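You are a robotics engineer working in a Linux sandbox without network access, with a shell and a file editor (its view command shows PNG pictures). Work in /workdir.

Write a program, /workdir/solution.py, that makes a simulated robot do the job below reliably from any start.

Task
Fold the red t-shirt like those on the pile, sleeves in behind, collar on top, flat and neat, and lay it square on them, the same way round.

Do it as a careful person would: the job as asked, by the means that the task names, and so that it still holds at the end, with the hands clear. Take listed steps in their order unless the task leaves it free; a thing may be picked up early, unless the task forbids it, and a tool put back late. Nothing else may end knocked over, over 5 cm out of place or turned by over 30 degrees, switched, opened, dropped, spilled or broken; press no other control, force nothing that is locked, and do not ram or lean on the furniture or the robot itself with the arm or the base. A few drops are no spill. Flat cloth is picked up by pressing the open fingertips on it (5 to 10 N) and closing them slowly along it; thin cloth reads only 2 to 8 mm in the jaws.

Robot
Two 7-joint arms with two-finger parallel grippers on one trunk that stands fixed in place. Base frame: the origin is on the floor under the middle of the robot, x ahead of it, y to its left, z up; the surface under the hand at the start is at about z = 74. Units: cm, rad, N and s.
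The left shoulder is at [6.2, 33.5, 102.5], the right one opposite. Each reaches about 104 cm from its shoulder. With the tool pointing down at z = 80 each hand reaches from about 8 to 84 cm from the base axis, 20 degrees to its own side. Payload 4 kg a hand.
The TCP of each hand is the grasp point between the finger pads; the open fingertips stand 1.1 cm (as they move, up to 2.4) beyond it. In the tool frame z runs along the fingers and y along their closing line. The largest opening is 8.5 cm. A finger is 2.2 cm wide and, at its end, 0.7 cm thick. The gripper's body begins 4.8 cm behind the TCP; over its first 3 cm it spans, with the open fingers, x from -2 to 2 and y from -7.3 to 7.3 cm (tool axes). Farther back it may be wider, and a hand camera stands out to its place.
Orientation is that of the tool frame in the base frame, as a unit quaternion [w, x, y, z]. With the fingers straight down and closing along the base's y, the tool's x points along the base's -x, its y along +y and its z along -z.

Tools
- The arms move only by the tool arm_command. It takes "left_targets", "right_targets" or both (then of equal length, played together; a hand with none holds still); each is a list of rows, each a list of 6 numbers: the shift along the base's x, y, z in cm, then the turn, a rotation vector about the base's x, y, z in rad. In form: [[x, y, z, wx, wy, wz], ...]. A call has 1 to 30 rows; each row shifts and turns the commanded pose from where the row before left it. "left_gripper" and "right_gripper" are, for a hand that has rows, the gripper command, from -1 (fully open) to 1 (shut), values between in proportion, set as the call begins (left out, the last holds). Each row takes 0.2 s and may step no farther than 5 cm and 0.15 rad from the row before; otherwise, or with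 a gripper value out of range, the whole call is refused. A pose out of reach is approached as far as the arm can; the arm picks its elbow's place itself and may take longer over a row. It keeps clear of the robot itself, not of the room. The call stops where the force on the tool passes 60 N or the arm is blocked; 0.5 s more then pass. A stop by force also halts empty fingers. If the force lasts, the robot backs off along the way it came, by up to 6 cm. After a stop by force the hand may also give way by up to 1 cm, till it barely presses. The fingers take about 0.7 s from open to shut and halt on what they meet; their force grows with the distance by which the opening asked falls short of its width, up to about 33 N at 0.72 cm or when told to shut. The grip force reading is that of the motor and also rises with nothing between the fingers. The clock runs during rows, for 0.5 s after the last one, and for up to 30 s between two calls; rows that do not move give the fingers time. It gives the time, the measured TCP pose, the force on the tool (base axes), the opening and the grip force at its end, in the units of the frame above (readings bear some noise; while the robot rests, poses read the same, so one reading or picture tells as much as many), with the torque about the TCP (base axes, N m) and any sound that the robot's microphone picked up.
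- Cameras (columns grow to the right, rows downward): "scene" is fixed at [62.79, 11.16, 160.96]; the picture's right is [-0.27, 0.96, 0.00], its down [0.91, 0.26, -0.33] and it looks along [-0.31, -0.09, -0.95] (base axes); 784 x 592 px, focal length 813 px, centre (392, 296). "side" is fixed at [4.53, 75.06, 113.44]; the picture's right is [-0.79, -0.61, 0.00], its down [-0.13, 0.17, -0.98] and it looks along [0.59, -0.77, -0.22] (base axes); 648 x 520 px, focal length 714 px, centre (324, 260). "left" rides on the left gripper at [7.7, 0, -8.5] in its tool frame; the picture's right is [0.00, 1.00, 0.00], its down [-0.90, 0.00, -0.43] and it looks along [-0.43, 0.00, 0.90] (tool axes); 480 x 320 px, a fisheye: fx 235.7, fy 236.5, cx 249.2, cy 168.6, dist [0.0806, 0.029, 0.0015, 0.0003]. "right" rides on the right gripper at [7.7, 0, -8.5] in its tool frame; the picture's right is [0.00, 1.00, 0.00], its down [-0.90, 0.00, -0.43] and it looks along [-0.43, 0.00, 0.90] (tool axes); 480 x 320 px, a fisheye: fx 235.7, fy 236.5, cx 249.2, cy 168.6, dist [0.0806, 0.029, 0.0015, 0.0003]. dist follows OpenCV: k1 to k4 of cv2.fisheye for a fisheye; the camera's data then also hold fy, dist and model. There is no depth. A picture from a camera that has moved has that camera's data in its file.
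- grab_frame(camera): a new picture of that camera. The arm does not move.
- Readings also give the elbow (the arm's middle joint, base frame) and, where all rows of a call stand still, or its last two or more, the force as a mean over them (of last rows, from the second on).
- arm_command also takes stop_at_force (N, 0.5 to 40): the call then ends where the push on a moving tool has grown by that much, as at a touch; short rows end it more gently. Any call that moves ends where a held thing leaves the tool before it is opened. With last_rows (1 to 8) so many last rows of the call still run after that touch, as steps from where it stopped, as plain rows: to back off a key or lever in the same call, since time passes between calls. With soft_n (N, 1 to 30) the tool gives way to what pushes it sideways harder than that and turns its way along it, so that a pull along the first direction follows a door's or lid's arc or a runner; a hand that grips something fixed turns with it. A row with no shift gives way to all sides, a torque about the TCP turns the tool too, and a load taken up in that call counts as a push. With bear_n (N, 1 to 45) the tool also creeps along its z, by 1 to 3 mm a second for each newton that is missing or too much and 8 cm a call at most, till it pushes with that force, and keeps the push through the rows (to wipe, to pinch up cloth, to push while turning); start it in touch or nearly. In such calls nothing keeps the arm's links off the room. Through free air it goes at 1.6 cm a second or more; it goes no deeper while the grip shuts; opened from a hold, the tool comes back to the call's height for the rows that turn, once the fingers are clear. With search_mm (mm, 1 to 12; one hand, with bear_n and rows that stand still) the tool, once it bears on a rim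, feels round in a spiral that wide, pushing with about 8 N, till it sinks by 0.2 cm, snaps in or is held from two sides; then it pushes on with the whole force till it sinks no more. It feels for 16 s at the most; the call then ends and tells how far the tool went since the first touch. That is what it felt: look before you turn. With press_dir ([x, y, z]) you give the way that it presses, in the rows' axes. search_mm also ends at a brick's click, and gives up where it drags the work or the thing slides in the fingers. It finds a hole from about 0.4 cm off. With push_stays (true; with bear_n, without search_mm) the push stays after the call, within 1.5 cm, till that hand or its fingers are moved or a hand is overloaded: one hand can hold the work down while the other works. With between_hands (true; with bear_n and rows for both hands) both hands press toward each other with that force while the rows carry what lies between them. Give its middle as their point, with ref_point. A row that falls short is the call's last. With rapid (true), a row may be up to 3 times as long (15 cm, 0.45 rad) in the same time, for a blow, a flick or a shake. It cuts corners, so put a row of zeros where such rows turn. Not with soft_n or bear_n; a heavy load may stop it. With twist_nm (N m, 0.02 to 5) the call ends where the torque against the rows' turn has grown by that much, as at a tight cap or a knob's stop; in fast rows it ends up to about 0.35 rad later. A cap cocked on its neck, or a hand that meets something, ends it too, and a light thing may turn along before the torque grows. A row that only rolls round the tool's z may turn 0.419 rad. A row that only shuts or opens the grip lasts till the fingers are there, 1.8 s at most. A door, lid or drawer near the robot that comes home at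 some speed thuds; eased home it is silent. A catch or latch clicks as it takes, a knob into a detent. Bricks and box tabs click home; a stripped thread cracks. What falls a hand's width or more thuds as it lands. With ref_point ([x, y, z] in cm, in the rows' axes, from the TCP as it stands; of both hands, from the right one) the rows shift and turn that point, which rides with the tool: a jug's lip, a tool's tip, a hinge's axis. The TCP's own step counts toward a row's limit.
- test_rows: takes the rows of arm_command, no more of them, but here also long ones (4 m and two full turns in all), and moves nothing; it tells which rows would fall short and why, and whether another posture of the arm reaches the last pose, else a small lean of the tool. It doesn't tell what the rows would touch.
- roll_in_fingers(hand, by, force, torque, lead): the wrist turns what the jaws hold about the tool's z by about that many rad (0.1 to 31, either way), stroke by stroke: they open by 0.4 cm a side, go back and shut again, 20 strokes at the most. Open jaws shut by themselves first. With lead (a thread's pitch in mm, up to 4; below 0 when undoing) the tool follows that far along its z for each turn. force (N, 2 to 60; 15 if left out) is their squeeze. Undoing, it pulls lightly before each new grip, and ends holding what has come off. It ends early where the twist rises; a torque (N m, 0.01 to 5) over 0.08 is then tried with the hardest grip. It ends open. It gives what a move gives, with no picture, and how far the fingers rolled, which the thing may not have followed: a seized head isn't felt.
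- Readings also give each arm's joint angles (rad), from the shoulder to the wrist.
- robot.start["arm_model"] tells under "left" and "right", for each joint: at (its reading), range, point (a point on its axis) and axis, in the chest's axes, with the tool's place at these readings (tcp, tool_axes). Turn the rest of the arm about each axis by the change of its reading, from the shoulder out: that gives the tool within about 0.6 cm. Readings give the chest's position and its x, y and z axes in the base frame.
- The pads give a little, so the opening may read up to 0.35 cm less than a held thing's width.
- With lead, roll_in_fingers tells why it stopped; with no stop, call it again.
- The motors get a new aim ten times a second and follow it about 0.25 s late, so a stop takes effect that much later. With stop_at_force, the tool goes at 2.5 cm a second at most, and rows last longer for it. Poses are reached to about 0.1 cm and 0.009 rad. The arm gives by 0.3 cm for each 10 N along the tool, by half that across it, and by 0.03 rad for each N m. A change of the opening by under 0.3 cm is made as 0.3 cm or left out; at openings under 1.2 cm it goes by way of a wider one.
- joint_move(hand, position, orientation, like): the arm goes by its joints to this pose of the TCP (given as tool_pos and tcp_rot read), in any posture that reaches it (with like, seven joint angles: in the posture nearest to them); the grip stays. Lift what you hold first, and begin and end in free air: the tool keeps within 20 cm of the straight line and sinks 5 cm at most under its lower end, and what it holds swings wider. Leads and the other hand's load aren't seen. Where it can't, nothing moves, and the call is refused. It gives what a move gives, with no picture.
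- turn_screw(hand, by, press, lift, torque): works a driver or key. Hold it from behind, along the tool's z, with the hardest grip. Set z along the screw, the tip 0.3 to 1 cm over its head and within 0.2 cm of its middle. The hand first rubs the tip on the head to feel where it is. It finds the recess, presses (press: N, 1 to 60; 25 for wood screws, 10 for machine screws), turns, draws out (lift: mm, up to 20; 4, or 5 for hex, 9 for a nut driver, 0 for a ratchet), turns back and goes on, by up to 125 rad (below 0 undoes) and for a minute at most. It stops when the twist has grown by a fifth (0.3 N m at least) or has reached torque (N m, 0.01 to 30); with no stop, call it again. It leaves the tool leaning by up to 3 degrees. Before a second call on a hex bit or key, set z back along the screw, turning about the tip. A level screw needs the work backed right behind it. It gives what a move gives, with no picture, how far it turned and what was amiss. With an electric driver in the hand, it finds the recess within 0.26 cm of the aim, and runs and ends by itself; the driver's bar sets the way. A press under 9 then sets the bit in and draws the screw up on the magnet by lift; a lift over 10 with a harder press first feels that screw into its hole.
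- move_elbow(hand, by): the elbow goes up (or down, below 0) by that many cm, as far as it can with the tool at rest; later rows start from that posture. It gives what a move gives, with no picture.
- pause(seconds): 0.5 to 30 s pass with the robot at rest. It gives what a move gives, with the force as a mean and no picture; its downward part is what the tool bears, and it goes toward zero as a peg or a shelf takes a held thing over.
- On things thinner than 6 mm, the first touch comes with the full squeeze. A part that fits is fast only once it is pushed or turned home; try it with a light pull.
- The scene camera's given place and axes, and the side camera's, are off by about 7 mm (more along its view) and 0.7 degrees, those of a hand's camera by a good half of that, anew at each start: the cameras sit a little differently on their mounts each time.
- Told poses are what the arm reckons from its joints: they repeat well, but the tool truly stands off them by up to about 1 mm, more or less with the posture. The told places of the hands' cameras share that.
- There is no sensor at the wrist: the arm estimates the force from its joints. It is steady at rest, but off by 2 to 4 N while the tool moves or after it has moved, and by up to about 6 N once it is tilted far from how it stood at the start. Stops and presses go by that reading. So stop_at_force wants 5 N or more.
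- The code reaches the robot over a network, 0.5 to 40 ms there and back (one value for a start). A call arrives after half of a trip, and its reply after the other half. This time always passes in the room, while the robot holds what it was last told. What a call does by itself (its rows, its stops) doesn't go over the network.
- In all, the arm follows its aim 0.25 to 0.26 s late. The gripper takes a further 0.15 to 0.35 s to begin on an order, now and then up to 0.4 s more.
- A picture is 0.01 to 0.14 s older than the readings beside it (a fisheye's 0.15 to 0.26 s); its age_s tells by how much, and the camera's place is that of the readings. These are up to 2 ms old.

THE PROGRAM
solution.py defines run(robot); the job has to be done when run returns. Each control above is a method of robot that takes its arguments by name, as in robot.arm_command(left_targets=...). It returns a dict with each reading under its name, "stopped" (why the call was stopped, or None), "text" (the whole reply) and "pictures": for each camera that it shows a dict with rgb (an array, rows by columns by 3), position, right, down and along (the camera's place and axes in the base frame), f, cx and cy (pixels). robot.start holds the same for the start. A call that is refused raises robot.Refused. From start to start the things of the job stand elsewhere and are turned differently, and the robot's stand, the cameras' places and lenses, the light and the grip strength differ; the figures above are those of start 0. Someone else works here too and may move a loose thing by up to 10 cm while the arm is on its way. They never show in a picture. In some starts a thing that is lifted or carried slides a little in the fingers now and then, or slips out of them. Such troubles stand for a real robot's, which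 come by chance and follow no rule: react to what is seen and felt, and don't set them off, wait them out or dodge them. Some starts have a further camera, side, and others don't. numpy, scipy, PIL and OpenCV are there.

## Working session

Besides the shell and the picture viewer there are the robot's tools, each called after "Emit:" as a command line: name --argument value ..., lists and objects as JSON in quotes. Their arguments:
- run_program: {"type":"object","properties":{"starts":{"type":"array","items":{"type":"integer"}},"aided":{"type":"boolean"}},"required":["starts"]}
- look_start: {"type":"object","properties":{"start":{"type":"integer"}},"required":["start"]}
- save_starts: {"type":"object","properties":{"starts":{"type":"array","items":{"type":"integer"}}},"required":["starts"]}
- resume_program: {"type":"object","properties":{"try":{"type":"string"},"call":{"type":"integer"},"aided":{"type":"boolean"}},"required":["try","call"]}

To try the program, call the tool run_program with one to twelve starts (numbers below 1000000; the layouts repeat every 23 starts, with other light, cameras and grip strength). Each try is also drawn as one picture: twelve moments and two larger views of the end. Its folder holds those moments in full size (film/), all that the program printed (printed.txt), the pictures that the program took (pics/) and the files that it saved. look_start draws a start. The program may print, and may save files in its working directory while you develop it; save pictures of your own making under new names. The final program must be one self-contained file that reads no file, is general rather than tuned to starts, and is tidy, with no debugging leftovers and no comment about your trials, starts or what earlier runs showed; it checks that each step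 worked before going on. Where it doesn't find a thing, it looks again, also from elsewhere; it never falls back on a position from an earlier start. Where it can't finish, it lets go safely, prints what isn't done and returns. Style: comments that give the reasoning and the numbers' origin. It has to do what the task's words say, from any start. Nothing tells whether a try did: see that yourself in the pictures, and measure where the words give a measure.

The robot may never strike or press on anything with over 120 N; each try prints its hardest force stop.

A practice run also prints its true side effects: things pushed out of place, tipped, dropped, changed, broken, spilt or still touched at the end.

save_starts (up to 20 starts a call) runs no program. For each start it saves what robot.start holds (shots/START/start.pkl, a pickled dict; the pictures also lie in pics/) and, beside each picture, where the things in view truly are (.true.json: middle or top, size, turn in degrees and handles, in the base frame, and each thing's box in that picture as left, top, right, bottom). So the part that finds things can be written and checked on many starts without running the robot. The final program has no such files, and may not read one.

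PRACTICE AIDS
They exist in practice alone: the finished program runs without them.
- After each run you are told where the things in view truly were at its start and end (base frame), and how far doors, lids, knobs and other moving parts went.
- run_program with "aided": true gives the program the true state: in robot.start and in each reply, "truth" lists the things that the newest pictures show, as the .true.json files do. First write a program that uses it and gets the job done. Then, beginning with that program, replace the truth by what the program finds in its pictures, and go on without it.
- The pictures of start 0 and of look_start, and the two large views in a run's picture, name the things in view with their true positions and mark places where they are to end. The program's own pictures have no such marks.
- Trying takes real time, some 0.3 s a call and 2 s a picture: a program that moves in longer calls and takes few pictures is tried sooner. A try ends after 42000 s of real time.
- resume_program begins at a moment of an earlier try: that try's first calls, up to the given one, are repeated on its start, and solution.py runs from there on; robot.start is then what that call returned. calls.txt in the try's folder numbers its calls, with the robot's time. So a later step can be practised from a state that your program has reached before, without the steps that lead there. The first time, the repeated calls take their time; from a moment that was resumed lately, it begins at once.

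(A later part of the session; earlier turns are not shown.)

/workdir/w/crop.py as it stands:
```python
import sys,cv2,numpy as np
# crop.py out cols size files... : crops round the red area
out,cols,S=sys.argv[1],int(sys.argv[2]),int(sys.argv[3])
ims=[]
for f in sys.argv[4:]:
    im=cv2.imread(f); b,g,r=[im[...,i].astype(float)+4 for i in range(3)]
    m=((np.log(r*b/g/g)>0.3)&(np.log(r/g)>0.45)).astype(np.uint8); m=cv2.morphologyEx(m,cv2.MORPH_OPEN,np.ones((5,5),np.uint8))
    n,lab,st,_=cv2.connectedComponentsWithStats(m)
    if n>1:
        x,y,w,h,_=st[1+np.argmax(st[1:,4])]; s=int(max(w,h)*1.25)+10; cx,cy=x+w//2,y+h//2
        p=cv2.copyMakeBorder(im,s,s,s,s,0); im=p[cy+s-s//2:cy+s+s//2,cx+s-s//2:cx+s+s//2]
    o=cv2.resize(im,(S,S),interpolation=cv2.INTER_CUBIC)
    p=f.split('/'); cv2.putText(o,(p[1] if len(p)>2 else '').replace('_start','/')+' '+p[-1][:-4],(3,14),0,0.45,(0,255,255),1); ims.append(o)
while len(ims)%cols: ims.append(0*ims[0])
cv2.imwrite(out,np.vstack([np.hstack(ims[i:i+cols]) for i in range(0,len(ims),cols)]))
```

View /workdir/w/s.png

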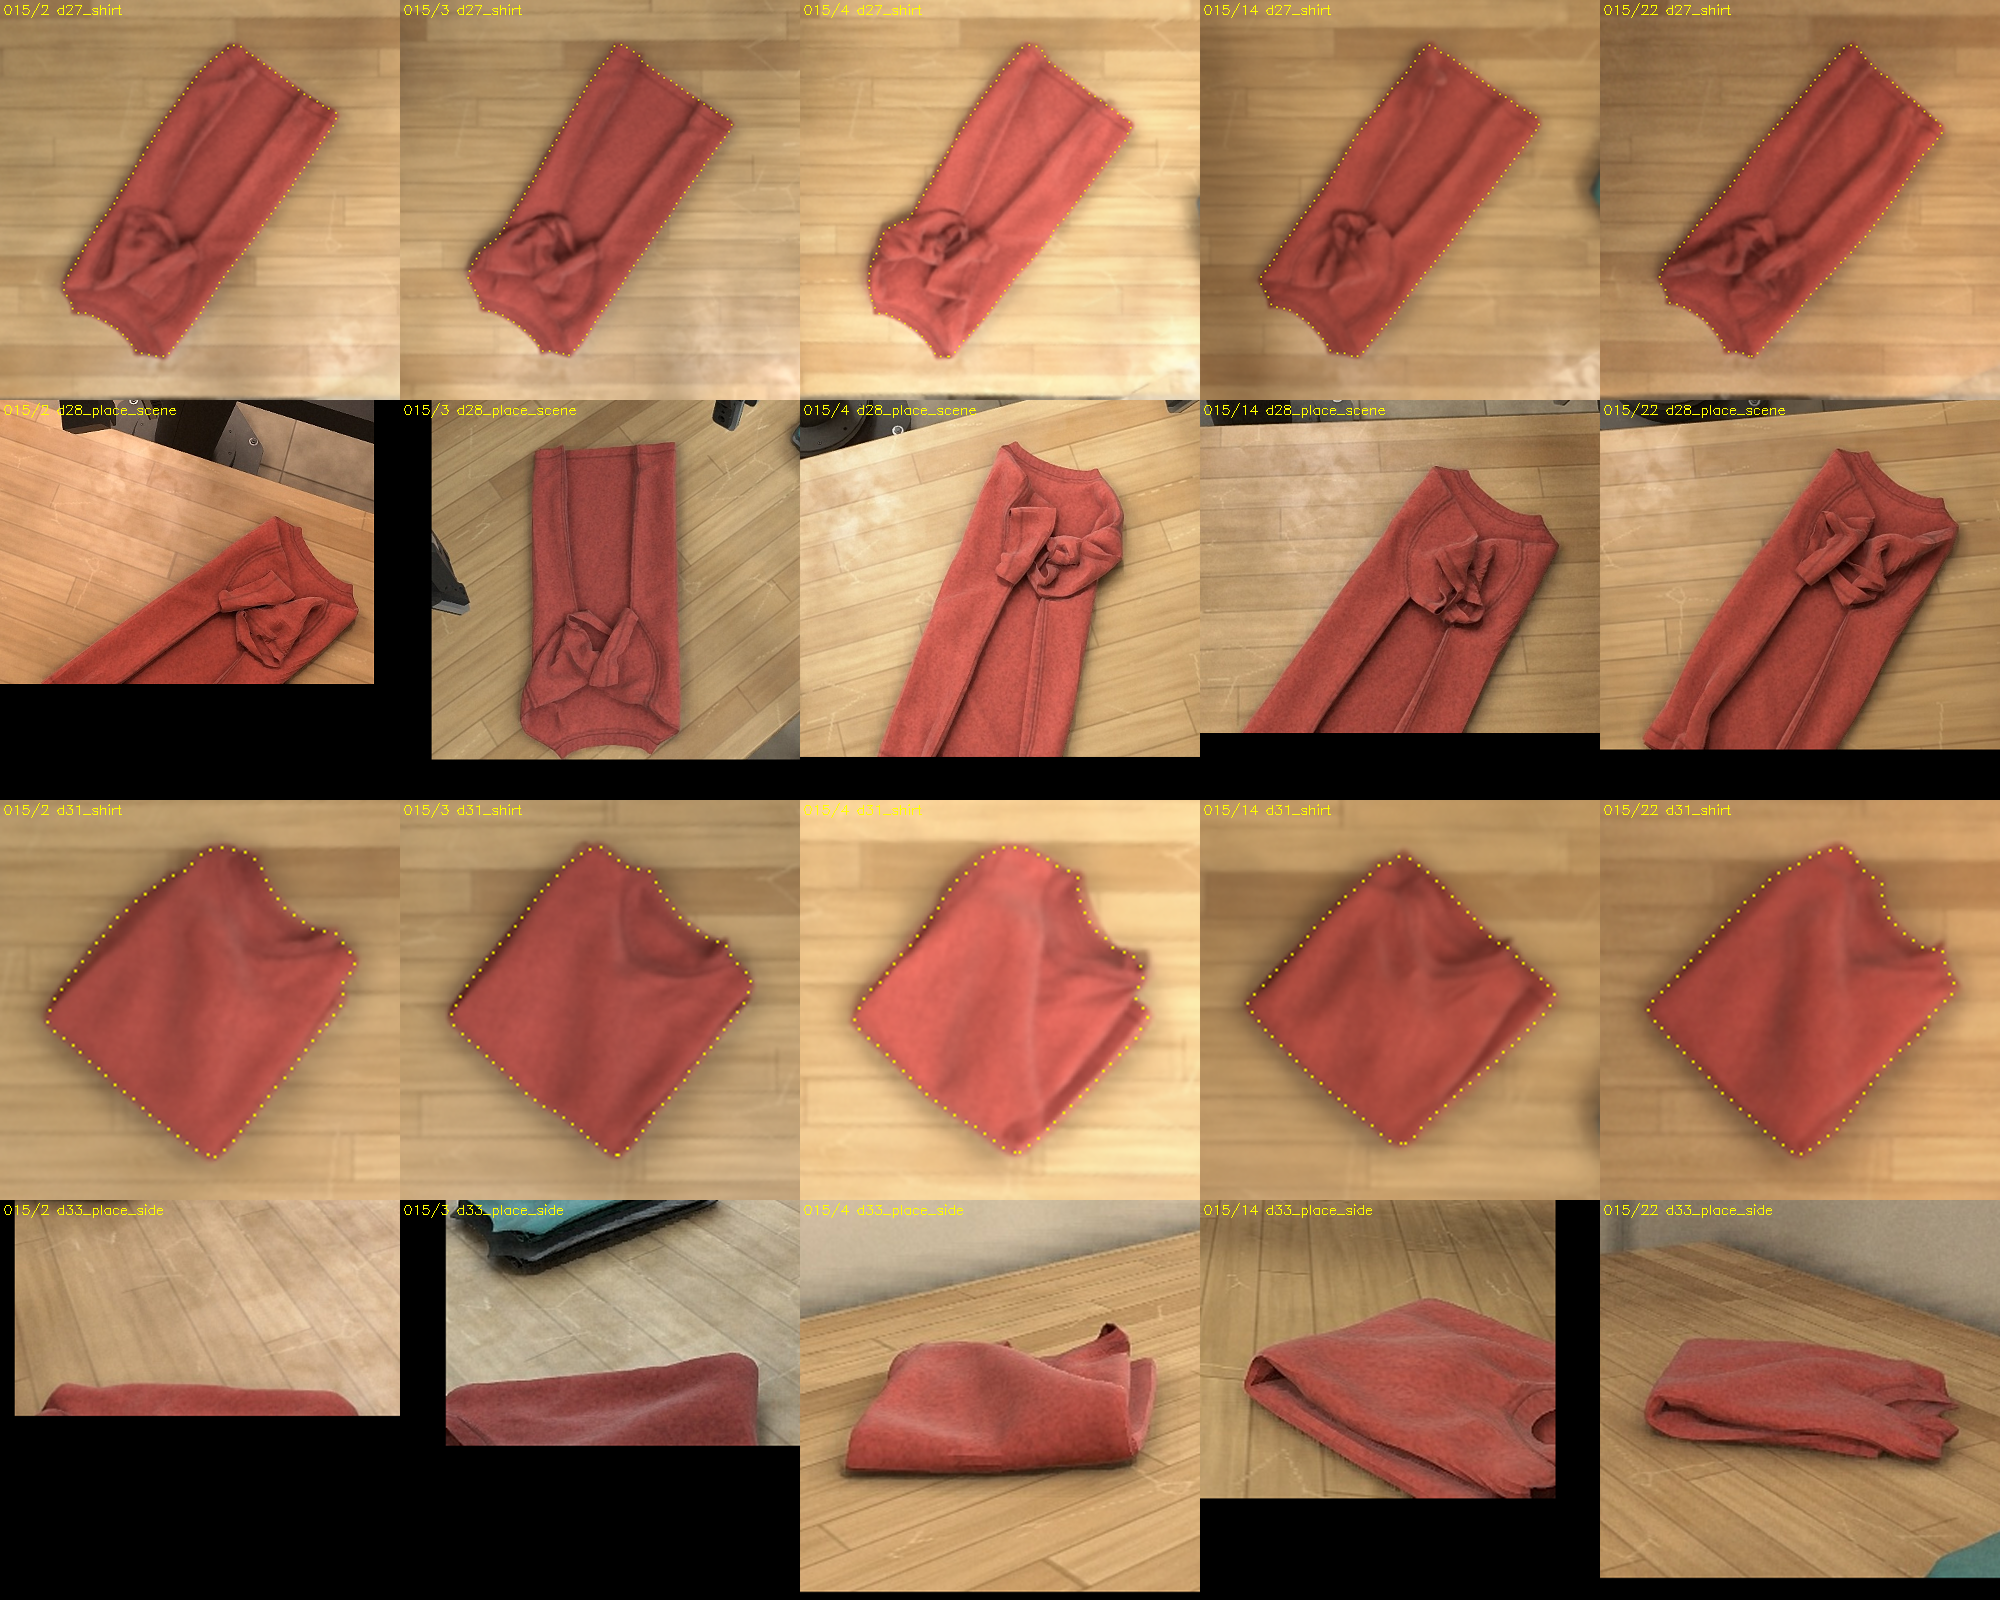

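```bash
cd /workdir; R=runs/015_start; python3 w/crop.py w/s.png 5 400 ${R}2/d10_shirt.png ${R}3/d10_shirt.png ${R}4/d10_shirt.png ${R}14/d10_shirt.png ${R}19/d10_shirt.png ${R}2/d13* ${R}3/d13* ${R}4/d13* ${R}14/d13* ${R}19/d13* ${R}2/d15_shirt.png ${R}3/d15_shirt.png ${R}4/d15_shirt.png ${R}14/d15_shirt.png ${R}19/d15_shirt.png  ${R}2/d16* ${R}3/d16* ${R}4/d16* ${R}14/d16* ${R}19/d16*; grep -h '^{' runs/015_start4/log.txt | python3 -m json.tool --compact | cut -c1-2500
```

```text
{"red":{"name":"red t-shirt","centre":[55.4,-21.7,79.7],"corners":[[46.5,-14.1,79.0],[49.2,-32.4,79.6],[66.5,-29.8,79.2],[63.4,-11.6,79.5]],"top_z":83.0,"own_corners":[[60.3,-14.2,79.1],[63.8,-23.4,79.2],[52.1,-21.4,79.6],[54.0,-19.6,79.0]],"lies_open":0.27,"neck":[64.3,-22.2,78.3]},"teal":{"name":"folded teal t-shirt","centre":[57.3,-22.4,77.1],"size":[18.9,22.9,2.1],"yaw":-76.0,"tilt":0,"foot_top_z":[76.1,78.2]},"grey":{"name":"folded grey t-shirt","centre":[58.3,-21.2,75.0],"size":[18.9,22.9,2.1],"yaw":-78.0,"tilt":0,"foot_top_z":[73.8,76.2]}}
```

View /workdir/w/s.png

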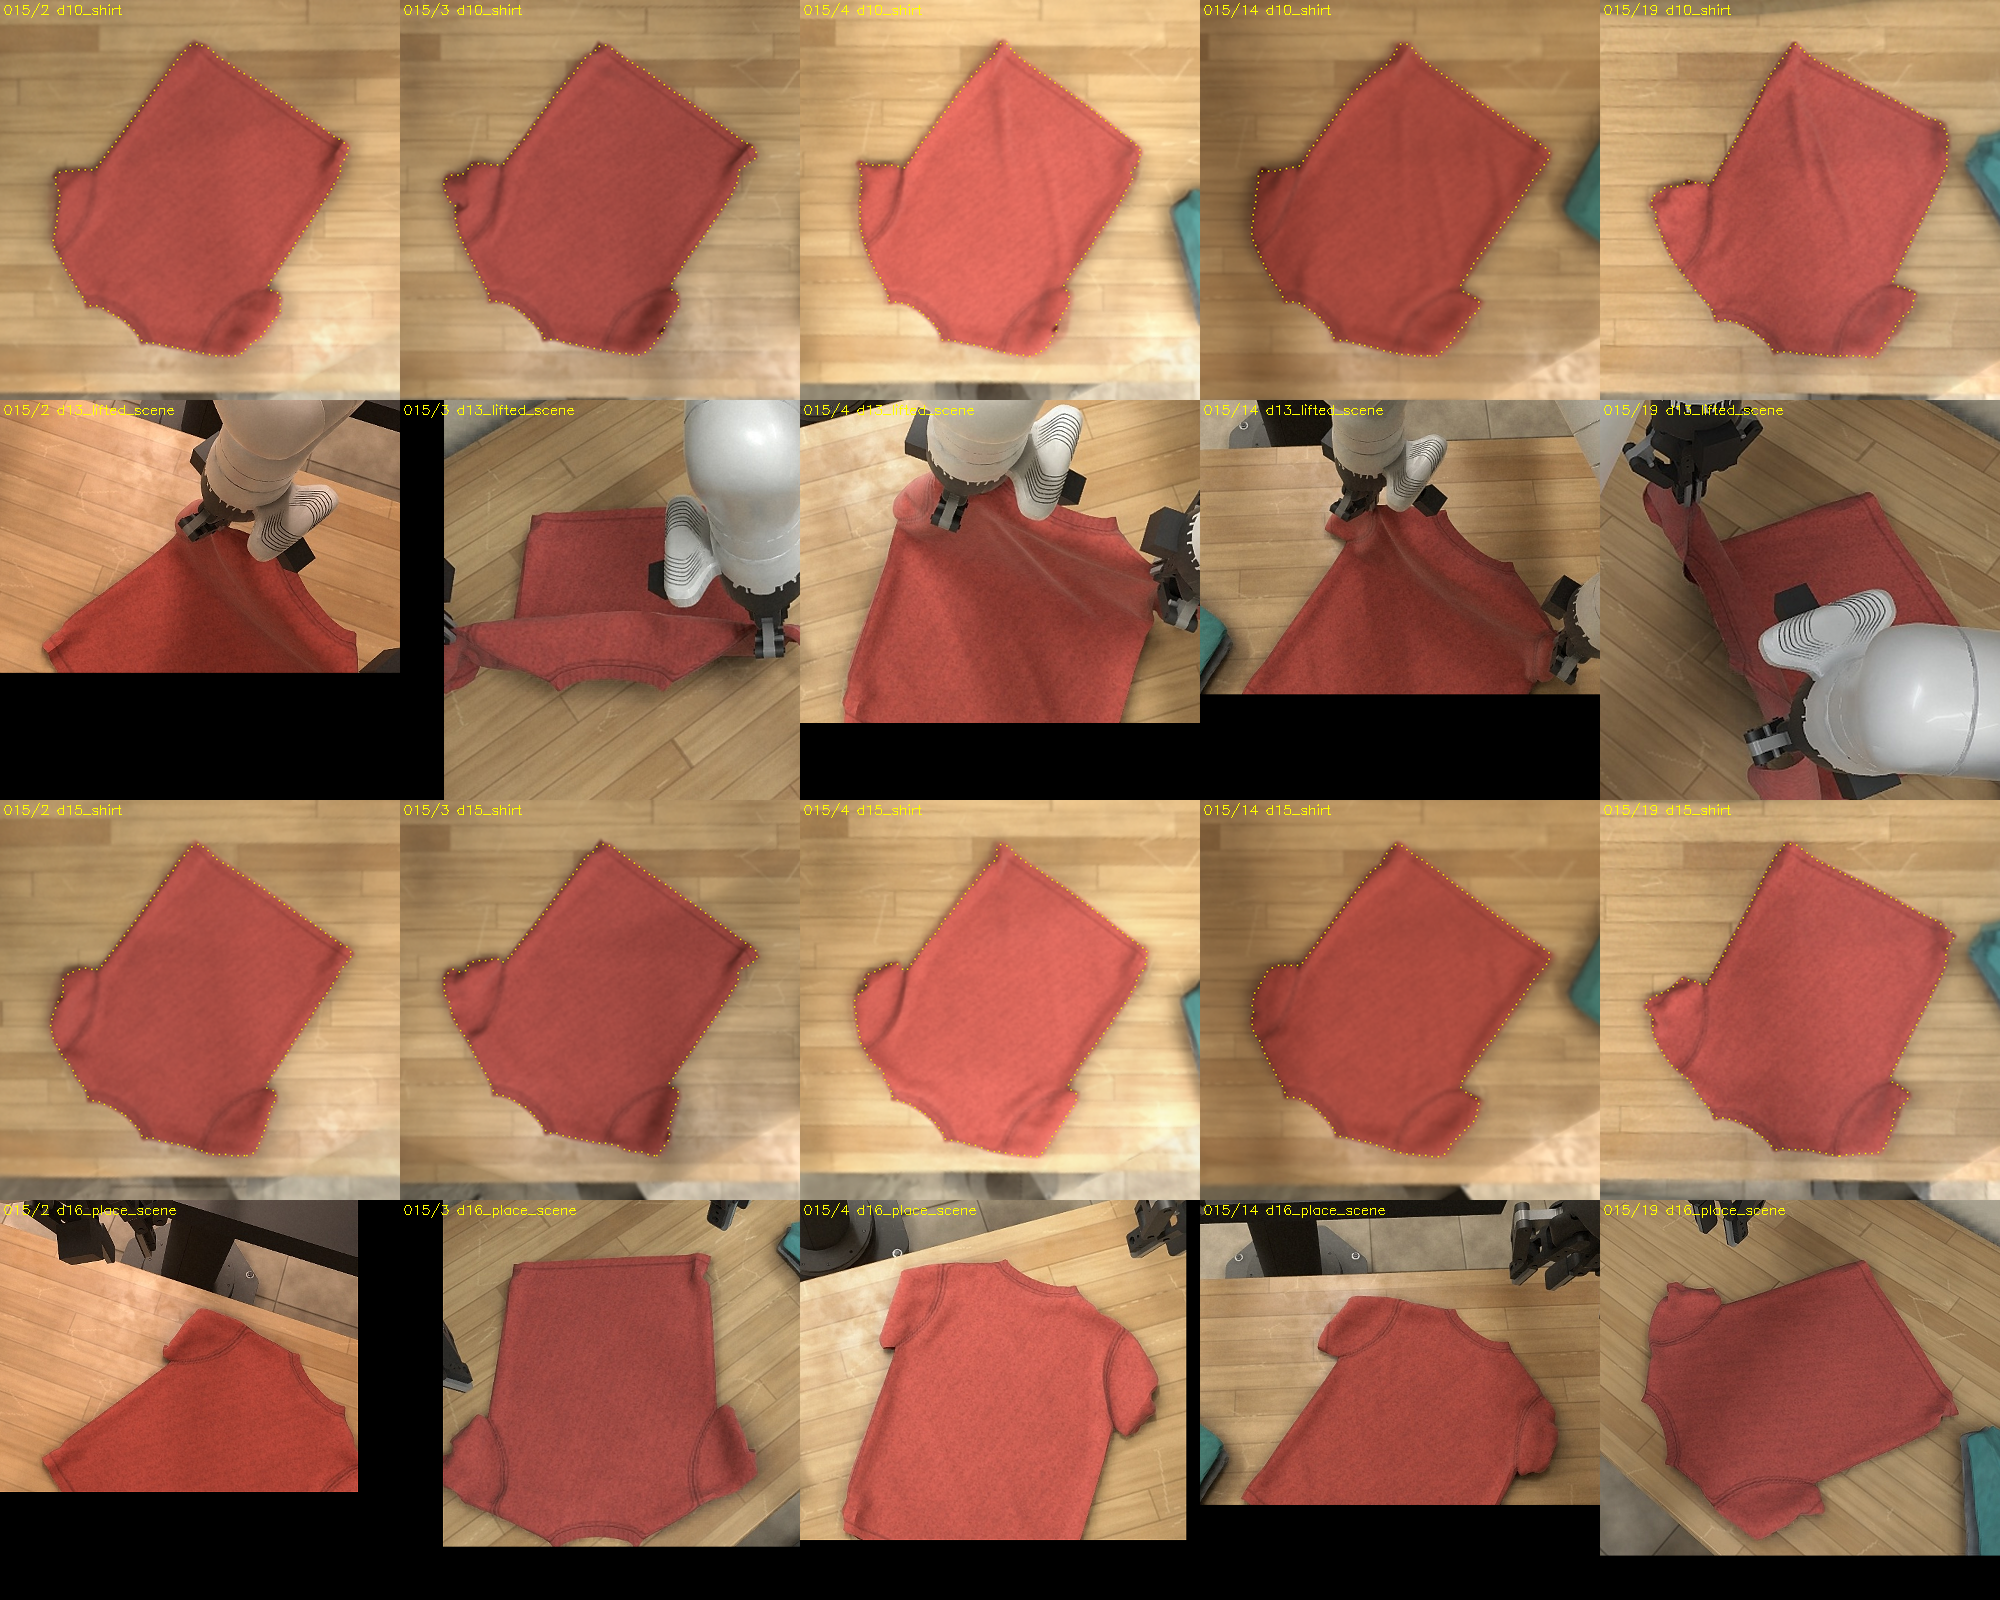

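```bash
cd /workdir; R=runs/015_start; python3 w/crop.py w/s.png 6 330 ${R}1/d06_shirt.png ${R}2/d06_shirt.png ${R}3/d06_shirt.png ${R}4/d06_shirt.png ${R}5/d06_shirt.png ${R}11/d06_shirt.png ${R}1/d08_shirt.png ${R}2/d08_shirt.png ${R}3/d08_shirt.png ${R}4/d08_shirt.png ${R}5/d08_shirt.png ${R}11/d08_shirt.png ${R}12/d06_shirt.png ${R}13/d07_shirt.png ${R}14/d06_shirt.png ${R}19/d06_shirt.png ${R}22/d06_shirt.png ${R}11/d07_pinch.png ${R}12/d08_shirt.png ${R}13/d09_shirt.png ${R}14/d08_shirt.png ${R}19/d08_shirt.png ${R}22/d08_shirt.png ${R}11/d10_shirt.png; grep -vE "^  t=" runs/015_start1/log.txt | cut -c1-260 | tail -22
```

```text
    ~~~~~~~~~~~~~~^^^^^^^^^^^^^^^^^^^^^^^^^^^^^^^^^^^^^^^^^^^^^^^^^^^^^^^^^^^^^^^^^^^^^^^^^^^^^^^^^^^^^^^^^^^^^^^^^^^^^^^^^^^^^^
  File "solution.py", line 206, in move
    raise Mishap(trouble)
<run_path>.Mishap: out of reach

During handling of the above exception, another exception occurred:

Traceback (most recent call last):
  File "solution.py", line 1315, in run
    spy=_Spy(robot); main(spy)
                     ~~~~^^^^^
  File "solution.py", line 1334, in main
    LOG('MISHAP',m); print('mishap',m); job.let_go()
                                        ~~~~~~~~~~^^
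  File "solution.py", line 873, in let_go
    self.arms.move(paths, opening=None if wipes else PINCH_OPENING + 0.5)
    ~~~~~~~~~~~~~~^^^^^^^^^^^^^^^^^^^^^^^^^^^^^^^^^^^^^^^^^^^^^^^^^^^^^^^
  File "solution.py", line 206, in move
    raise Mishap(trouble)
<run_path>.Mishap: out of reach

END real 2487
```

View /workdir/w/s.png

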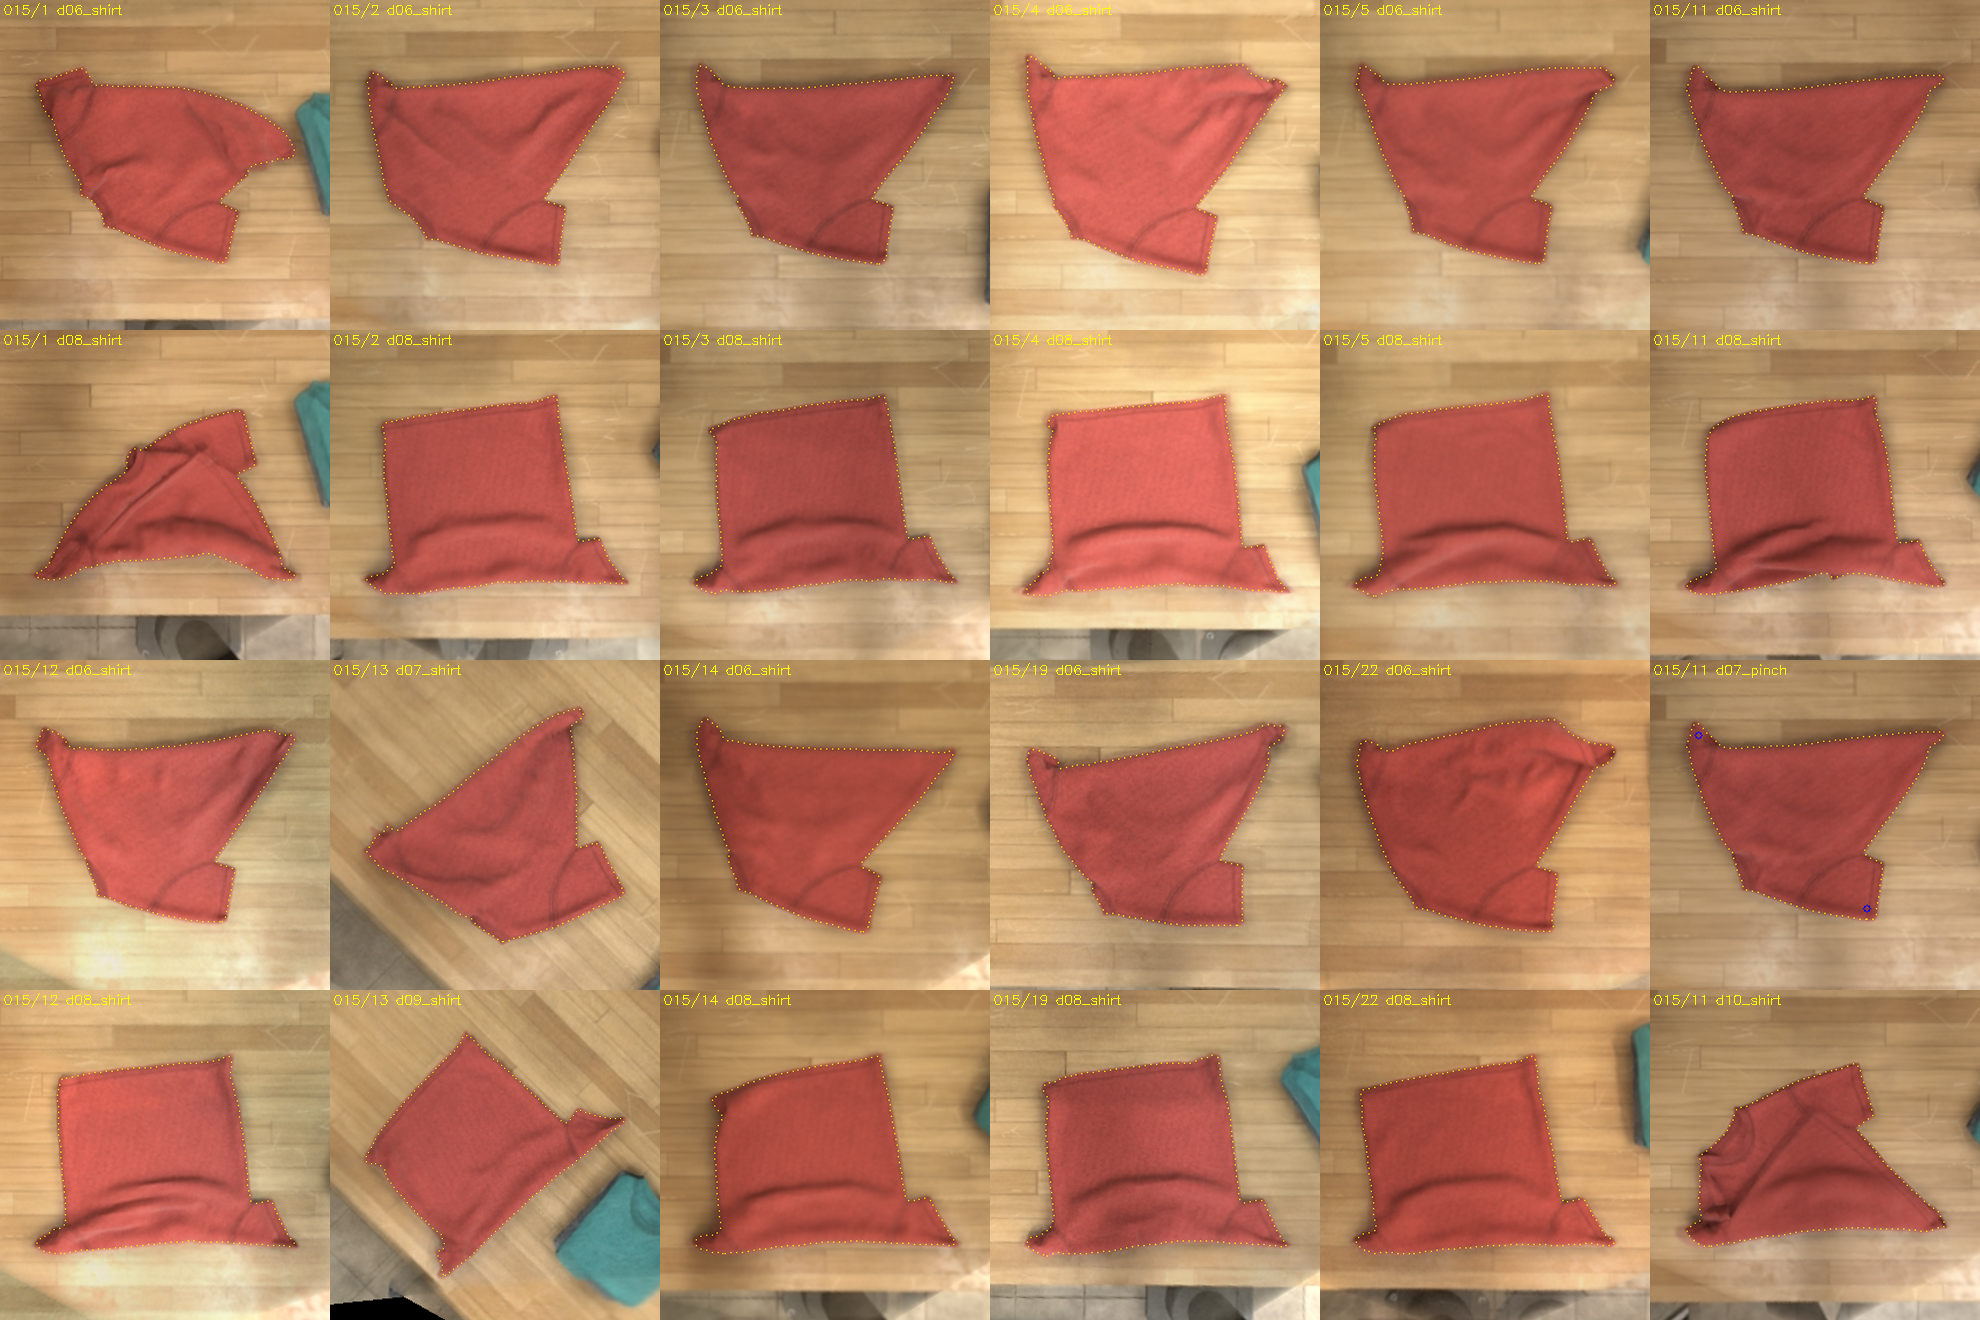

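```bash
cd /workdir; R=runs/015_start; python3 w/crop.py w/s.png 6 330 $(for k in 3 14 4; do ls ${R}$k/d3[6-9]* ${R}$k/d4[01]*; done) $(for k in 5 19; do ls ${R}$k/d4[0-5]*; done); for k in 3 14 4; do echo == $k; sed -n '/## lay_on_pile/,/## look_at_result/p' runs/015_start$k/log.txt | cut -c1-250 | tail -n +7; done
```

```text
== 3
  t=251.6 dt=1.2 rows=1 real=4  L [36.07,33.44,108.4] F[-0.6,1.7,1.3] w=3.0 g=0.0 J[-0.0,-0.0,0.0,1.8,-0.0,1.4,0.0]
pinch right [73.8, -0.1] 2.44 TRUTH c[[78.0, 4.5, 75.4], [71.1, -3.8, 75.0], [66.7, 5.2, 74.7], [68.6, 6.9, 75.8]] n[75.3, -2.4, 74.2] open 0.31 top 77.6
  t=255.4 dt=3.8 rows=16 real=14  R [73.5,-0.6,85.92] F[0.9,-1.8,-0.6] w=6.52 g=0.1 J[0.1,1.2,-0.7,0.7,0.4,1.1,0.3]
   unmoved 0.0
  t=256.8 dt=1.4 rows=4 real=27  R [73.86,-0.45,76.4] F[-0.2,-1.2,4.8] w=6.56 g=0.8 J[0.2,1.3,-0.7,0.6,0.4,1.1,0.4]
  t=262.3 dt=5.5 rows=1 real=219  R [73.92,-0.31,76.82] F[0.3,0.3,9.0] w=0.44 g=5.0 J[0.2,1.3,-0.7,0.6,0.5,1.1,0.4]
   got (0.44, 5.0)
  t=264.2 dt=1.9 rows=7 real=48  R [65.32,6.39,100.8] F[0.9,-0.5,-1.0] w=0.4 g=4.4 J[0.3,0.9,-0.7,0.7,0.5,1.3,0.1]
   = hanging 1 TRUTH c[[72.8, 3.7, 84.8], [67.1, 3.7, 93.9], [62.4, 6.7, 89.0], [63.2, 9.1, 88.3]] n[65.2, 5.9, 98.1] open 0.14 top 99.2
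  t=267.6 dt=3.4 rows=10 real=69  R [37.49,-30.72,100.81] F[1.5,0.4,-0.7] w=0.4 g=4.2 J[-1.3,0.4,-1.4,1.9,0.1,1.1,1.3]
  t=269.5 dt=1.9 rows=7 real=47  R [54.9,-31.18,81.45] F[0.6,-0.8,2.4] w=0.4 g=4.6 J[-0.6,0.9,-0.9,1.7,0.5,0.9,1.2]
   = down 1 TRUTH c[[49.3, -29.2, 78.3], [48.0, -32.4, 78.6], [45.7, -30.5, 80.9], [44.7, -28.9, 81.4]] n[55.0, -31.7, 78.8] open 0.23 top 83.6
  t=270.9 dt=1.4 rows=1 real=26  R [54.81,-31.28,81.43] F[0.9,-1.5,1.4] w=3.0 g=0.1 J[-0.6,0.9,-0.9,1.7,0.5,0.9,1.2]
  t=273.2 dt=2.3 rows=5 real=33  R [56.8,-31.42,92.32] F[1.3,-0.1,1.0] w=3.0 g=0.0 J[-0.6,0.8,-1.0,1.5,0.4,1.1,1.2]
## look_at_result t 273.2 real 4893
== 14
  t=257.6 dt=1.2 rows=1 real=3  L [36.31,33.42,108.52] F[-0.2,-0.2,-1.9] w=3.04 g=0.1 J[0.2,-0.0,0.2,1.8,0.0,1.4,0.0]
pinch right [77.85, 9.65] 2.4 TRUTH c[[81.9, 12.0, 75.0], [77.6, 4.2, 75.6], [69.8, 16.2, 75.2], [71.8, 16.9, 76.7]] n[80.2, 9.2, 74.7] open 0.3 top 78.1
  t=260.9 dt=3.3 rows=14 real=11  R [77.44,8.89,85.75] F[-2.1,0.9,0.0] w=8.06 g=0.1 J[0.4,1.1,0.1,0.7,-0.6,0.8,0.7]
   unmoved 0.0
  t=262.3 dt=1.4 rows=4 real=21  R [77.61,9.0,76.16] F[-5.1,-0.3,4.7] w=8.13 g=1.6 J[0.4,1.3,0.1,0.6,-0.6,0.9,0.7]
  t=265.1 dt=2.8 rows=3 real=83  R [76.13,10.7,76.83] F[-1.3,-1.6,10.3] w=2.75 g=1.3 J[0.5,1.3,0.1,0.7,-0.6,0.8,0.7]
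   got (2.75, 1.3)
  t=267.0 dt=1.9 rows=6 real=58  R [69.13,16.61,98.15] F[-2.9,0.8,0.9] w=0.64 g=12.0 J[0.7,0.9,0.3,0.7,-0.4,1.0,0.4]
   = hanging 1 TRUTH c[[71.8, 17.3, 97.3], [71.0, 14.0, 97.6], [71.1, 16.9, 87.4], [70.7, 19.5, 88.1]] n[70.3, 17.8, 97.9] open 0.11 top 99.7
  t=269.2 dt=2.2 rows=7 real=53  R [57.09,-11.89,98.15] F[-3.2,-0.7,-1.6] w=0.64 g=11.6 J[0.3,0.4,0.1,1.7,-0.6,0.8,1.2]
  t=271.2 dt=2.0 rows=7 real=50  R [68.09,-18.69,81.75] F[-3.6,1.5,3.6] w=0.67 g=12.4 J[0.0,0.8,0.0,1.5,-0.8,0.7,1.6]
   = down 1 TRUTH c[[70.9, -17.7, 81.1], [70.2, -23.1, 80.4], [62.1, -13.1, 78.8], [63.5, -12.5, 81.1]] n[69.0, -17.4, 81.4] open 0.22 top 84.0
  t=272.7 dt=1.5 rows=1 real=39  R [68.06,-18.73,81.6] F[-2.7,-1.1,1.4] w=2.94 g=0.1 J[0.0,0.8,0.0,1.5,-0.8,0.7,1.6]
  t=274.4 dt=1.7 rows=5 real=37  R [71.38,-20.87,92.69] F[-3.6,2.1,0.6] w=3.01 g=0.0 J[0.1,0.8,0.1,1.2,-0.6,1.0,1.4]
## look_at_result t 274.4 real 4940
== 4
pinch left [84.39, 13.39] -2.3 right [72.47, 0.04] 0.84 TRUTH c[[85.0, 9.8, 74.9], [79.0, 2.3, 74.6], [73.6, 13.0, 75.1], [76.6, 12.2, 75.0]] n[81.9, 1.0, 74.2] open 0.29 top 79.1
  t=260.0 dt=4.1 rows=12 real=12  L [84.24,14.65,86.56] F[0.7,2.5,0.9] w=4.12 g=0.1 J[-0.2,1.3,-0.8,0.7,0.1,1.0,0.7] R [71.82,-0.43,86.39] F[-1.8,-0.1,-0.7] w=4.16 g=0.1 J[0.5,1.0,0.4,0.9,-0.5,1.1,-0.9]
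   unmoved 0.0
   unmoved 0.0
  t=261.4 dt=1.4 rows=4 real=30  L [84.42,14.57,77.08] F[1.0,3.2,7.4] w=4.12 g=0.4 J[-0.1,1.4,-0.7,0.5,0.1,1.0,0.8] R [71.86,-0.4,76.88] F[-1.4,-0.1,3.8] w=4.16 g=0.6 J[0.5,1.1,0.3,1.0,-0.5,0.9,-0.9]
  t=263.1 dt=1.7 rows=3 real=92  L [83.76,13.67,77.28] F[-0.2,3.9,11.9] w=0.68 g=22.9 J[-0.1,1.4,-0.7,0.5,0.1,1.0,0.7] R [72.82,0.51,76.86] F[-1.4,0.0,7.7] w=0.44 g=23.3 J[0.5,1.1,0.3,0.9,-0.5,0.9,-0.9]
   got (0.68, 22.9) (0.44, 23.3)
  t=265.7 dt=2.6 rows=7 real=133  L [78.18,18.44,97.22] F[-0.3,-0.8,0.7] w=0.64 g=22.8 J[-0.1,1.0,-0.6,0.7,0.2,1.3,0.5] R [67.09,4.94,97.0] F[-1.4,1.5,-1.7] w=0.4 g=22.9 J[0.7,0.9,0.4,0.8,-0.4,1.3,-1.0]
   = hanging 1 TRUTH c[[79.8, 15.3, 93.0], [73.3, 6.9, 93.4], [69.9, 16.7, 89.7], [72.1, 16.9, 92.0]] n[76.8, 6.4, 92.1] open 0.22 top 96.7
  t=269.9 dt=4.2 rows=17 real=150  L [58.57,-12.61,82.01] F[-0.8,0.3,3.8] w=0.6 g=23.2 J[0.5,1.0,-0.3,1.1,0.1,0.9,-1.0] R [62.66,-29.79,81.69] F[-1.9,1.1,0.2] w=0.4 g=22.5 J[-0.0,0.9,0.1,1.3,-0.4,1.1,0.6]
   = down 1 TRUTH c[[60.2, -14.5, 78.7], [63.8, -23.5, 79.3], [52.2, -21.4, 79.6], [54.0, -19.6, 79.1]] n[64.1, -22.3, 78.3] open 0.25 top 83.3
  t=271.5 dt=1.6 rows=1 real=46  L [58.58,-12.6,81.93] F[-0.2,0.1,1.8] w=3.0 g=0.1 J[0.5,1.0,-0.3,1.1,0.1,0.9,-1.0] R [62.65,-29.8,81.71] F[-2.1,0.3,-0.1] w=3.0 g=0.1 J[-0.0,0.9,0.1,1.3,-0.4,1.1,0.6]
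  t=273.2 dt=1.7 rows=5 real=32  L [57.81,-9.98,92.98] F[-0.6,2.1,0.9] w=3.0 g=0.0 J[0.4,0.8,-0.4,1.0,0.1,1.1,-1.0] R [63.39,-32.54,92.72] F[-1.0,2.0,0.1] w=3.0 g=0.2 J[-0.1,0.8,0.2,1.1,-0.4,1.4,0.6]
## look_at_result t 273.2 real 4793
```

View /workdir/w/s.png

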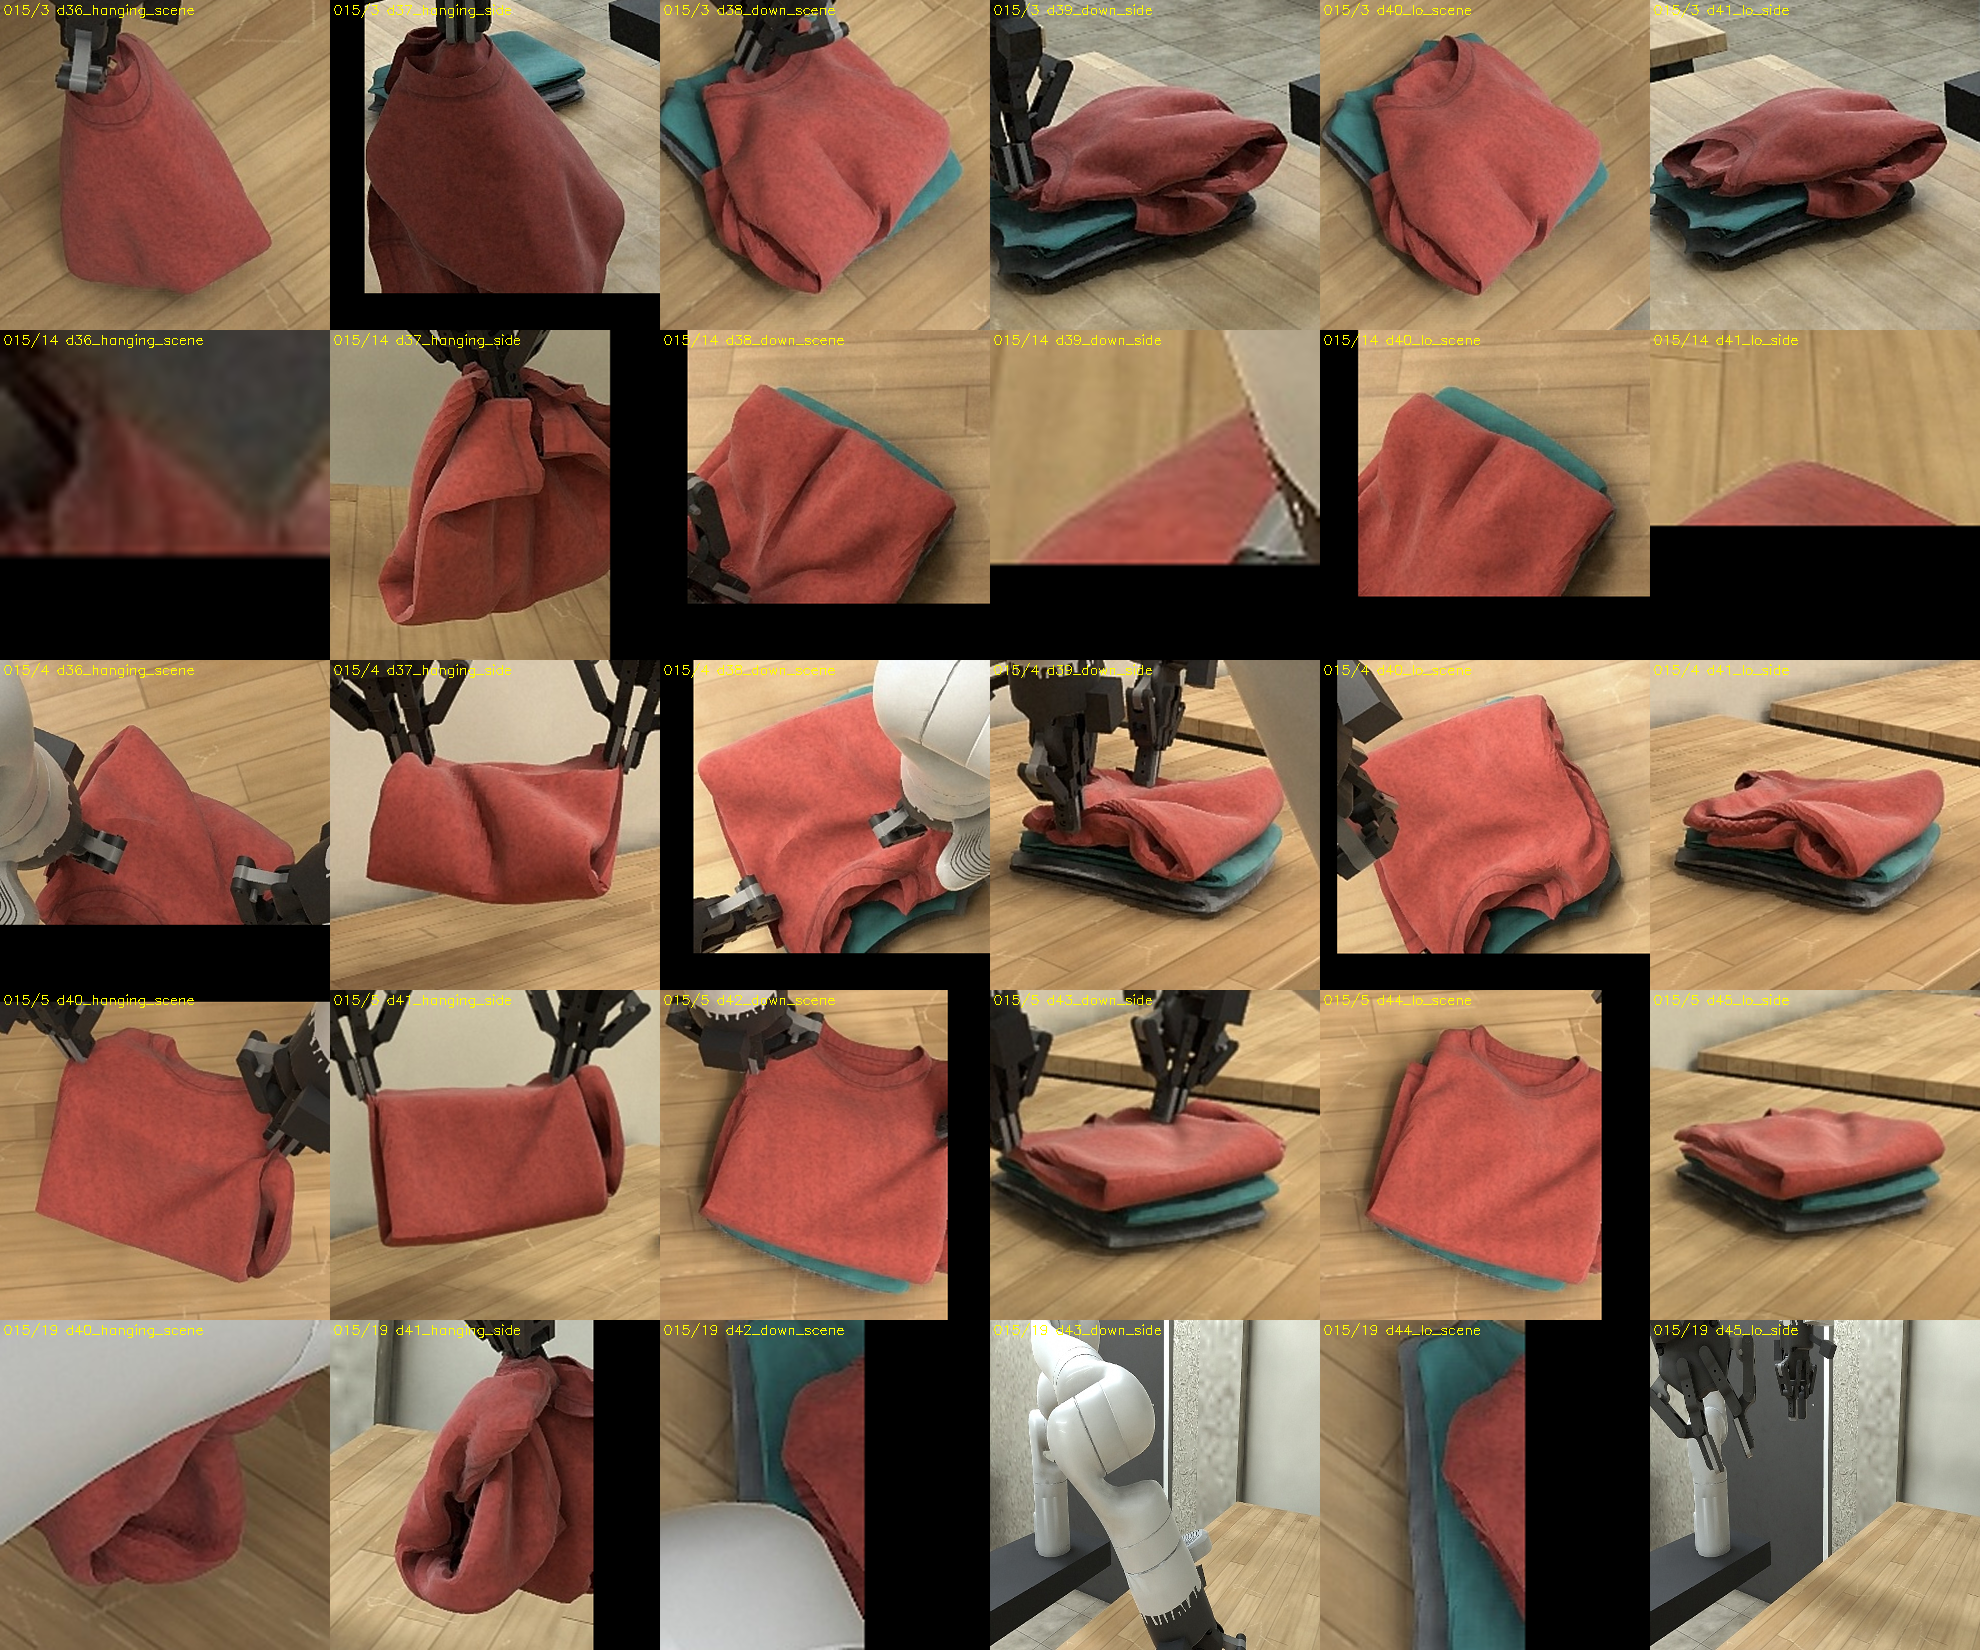

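```bash
cd /workdir; R=runs/015_start; python3 w/crop.py w/s.png 7 285 $(for k in 5 12 19; do for n in 18 22 26 30 34; do ls ${R}$k/d${n}_*; done; ls ${R}$k/d28* ${R}$k/d32*; done) $(for n in 19 23 23 27 31 25 29; do ls ${R}13/d${n}_*; done) $(for k in 2 14; do for n in 18 22 26 30 20 24 28; do ls ${R}$k/d${n}_*; done; done)
```

```text
(no output)
```

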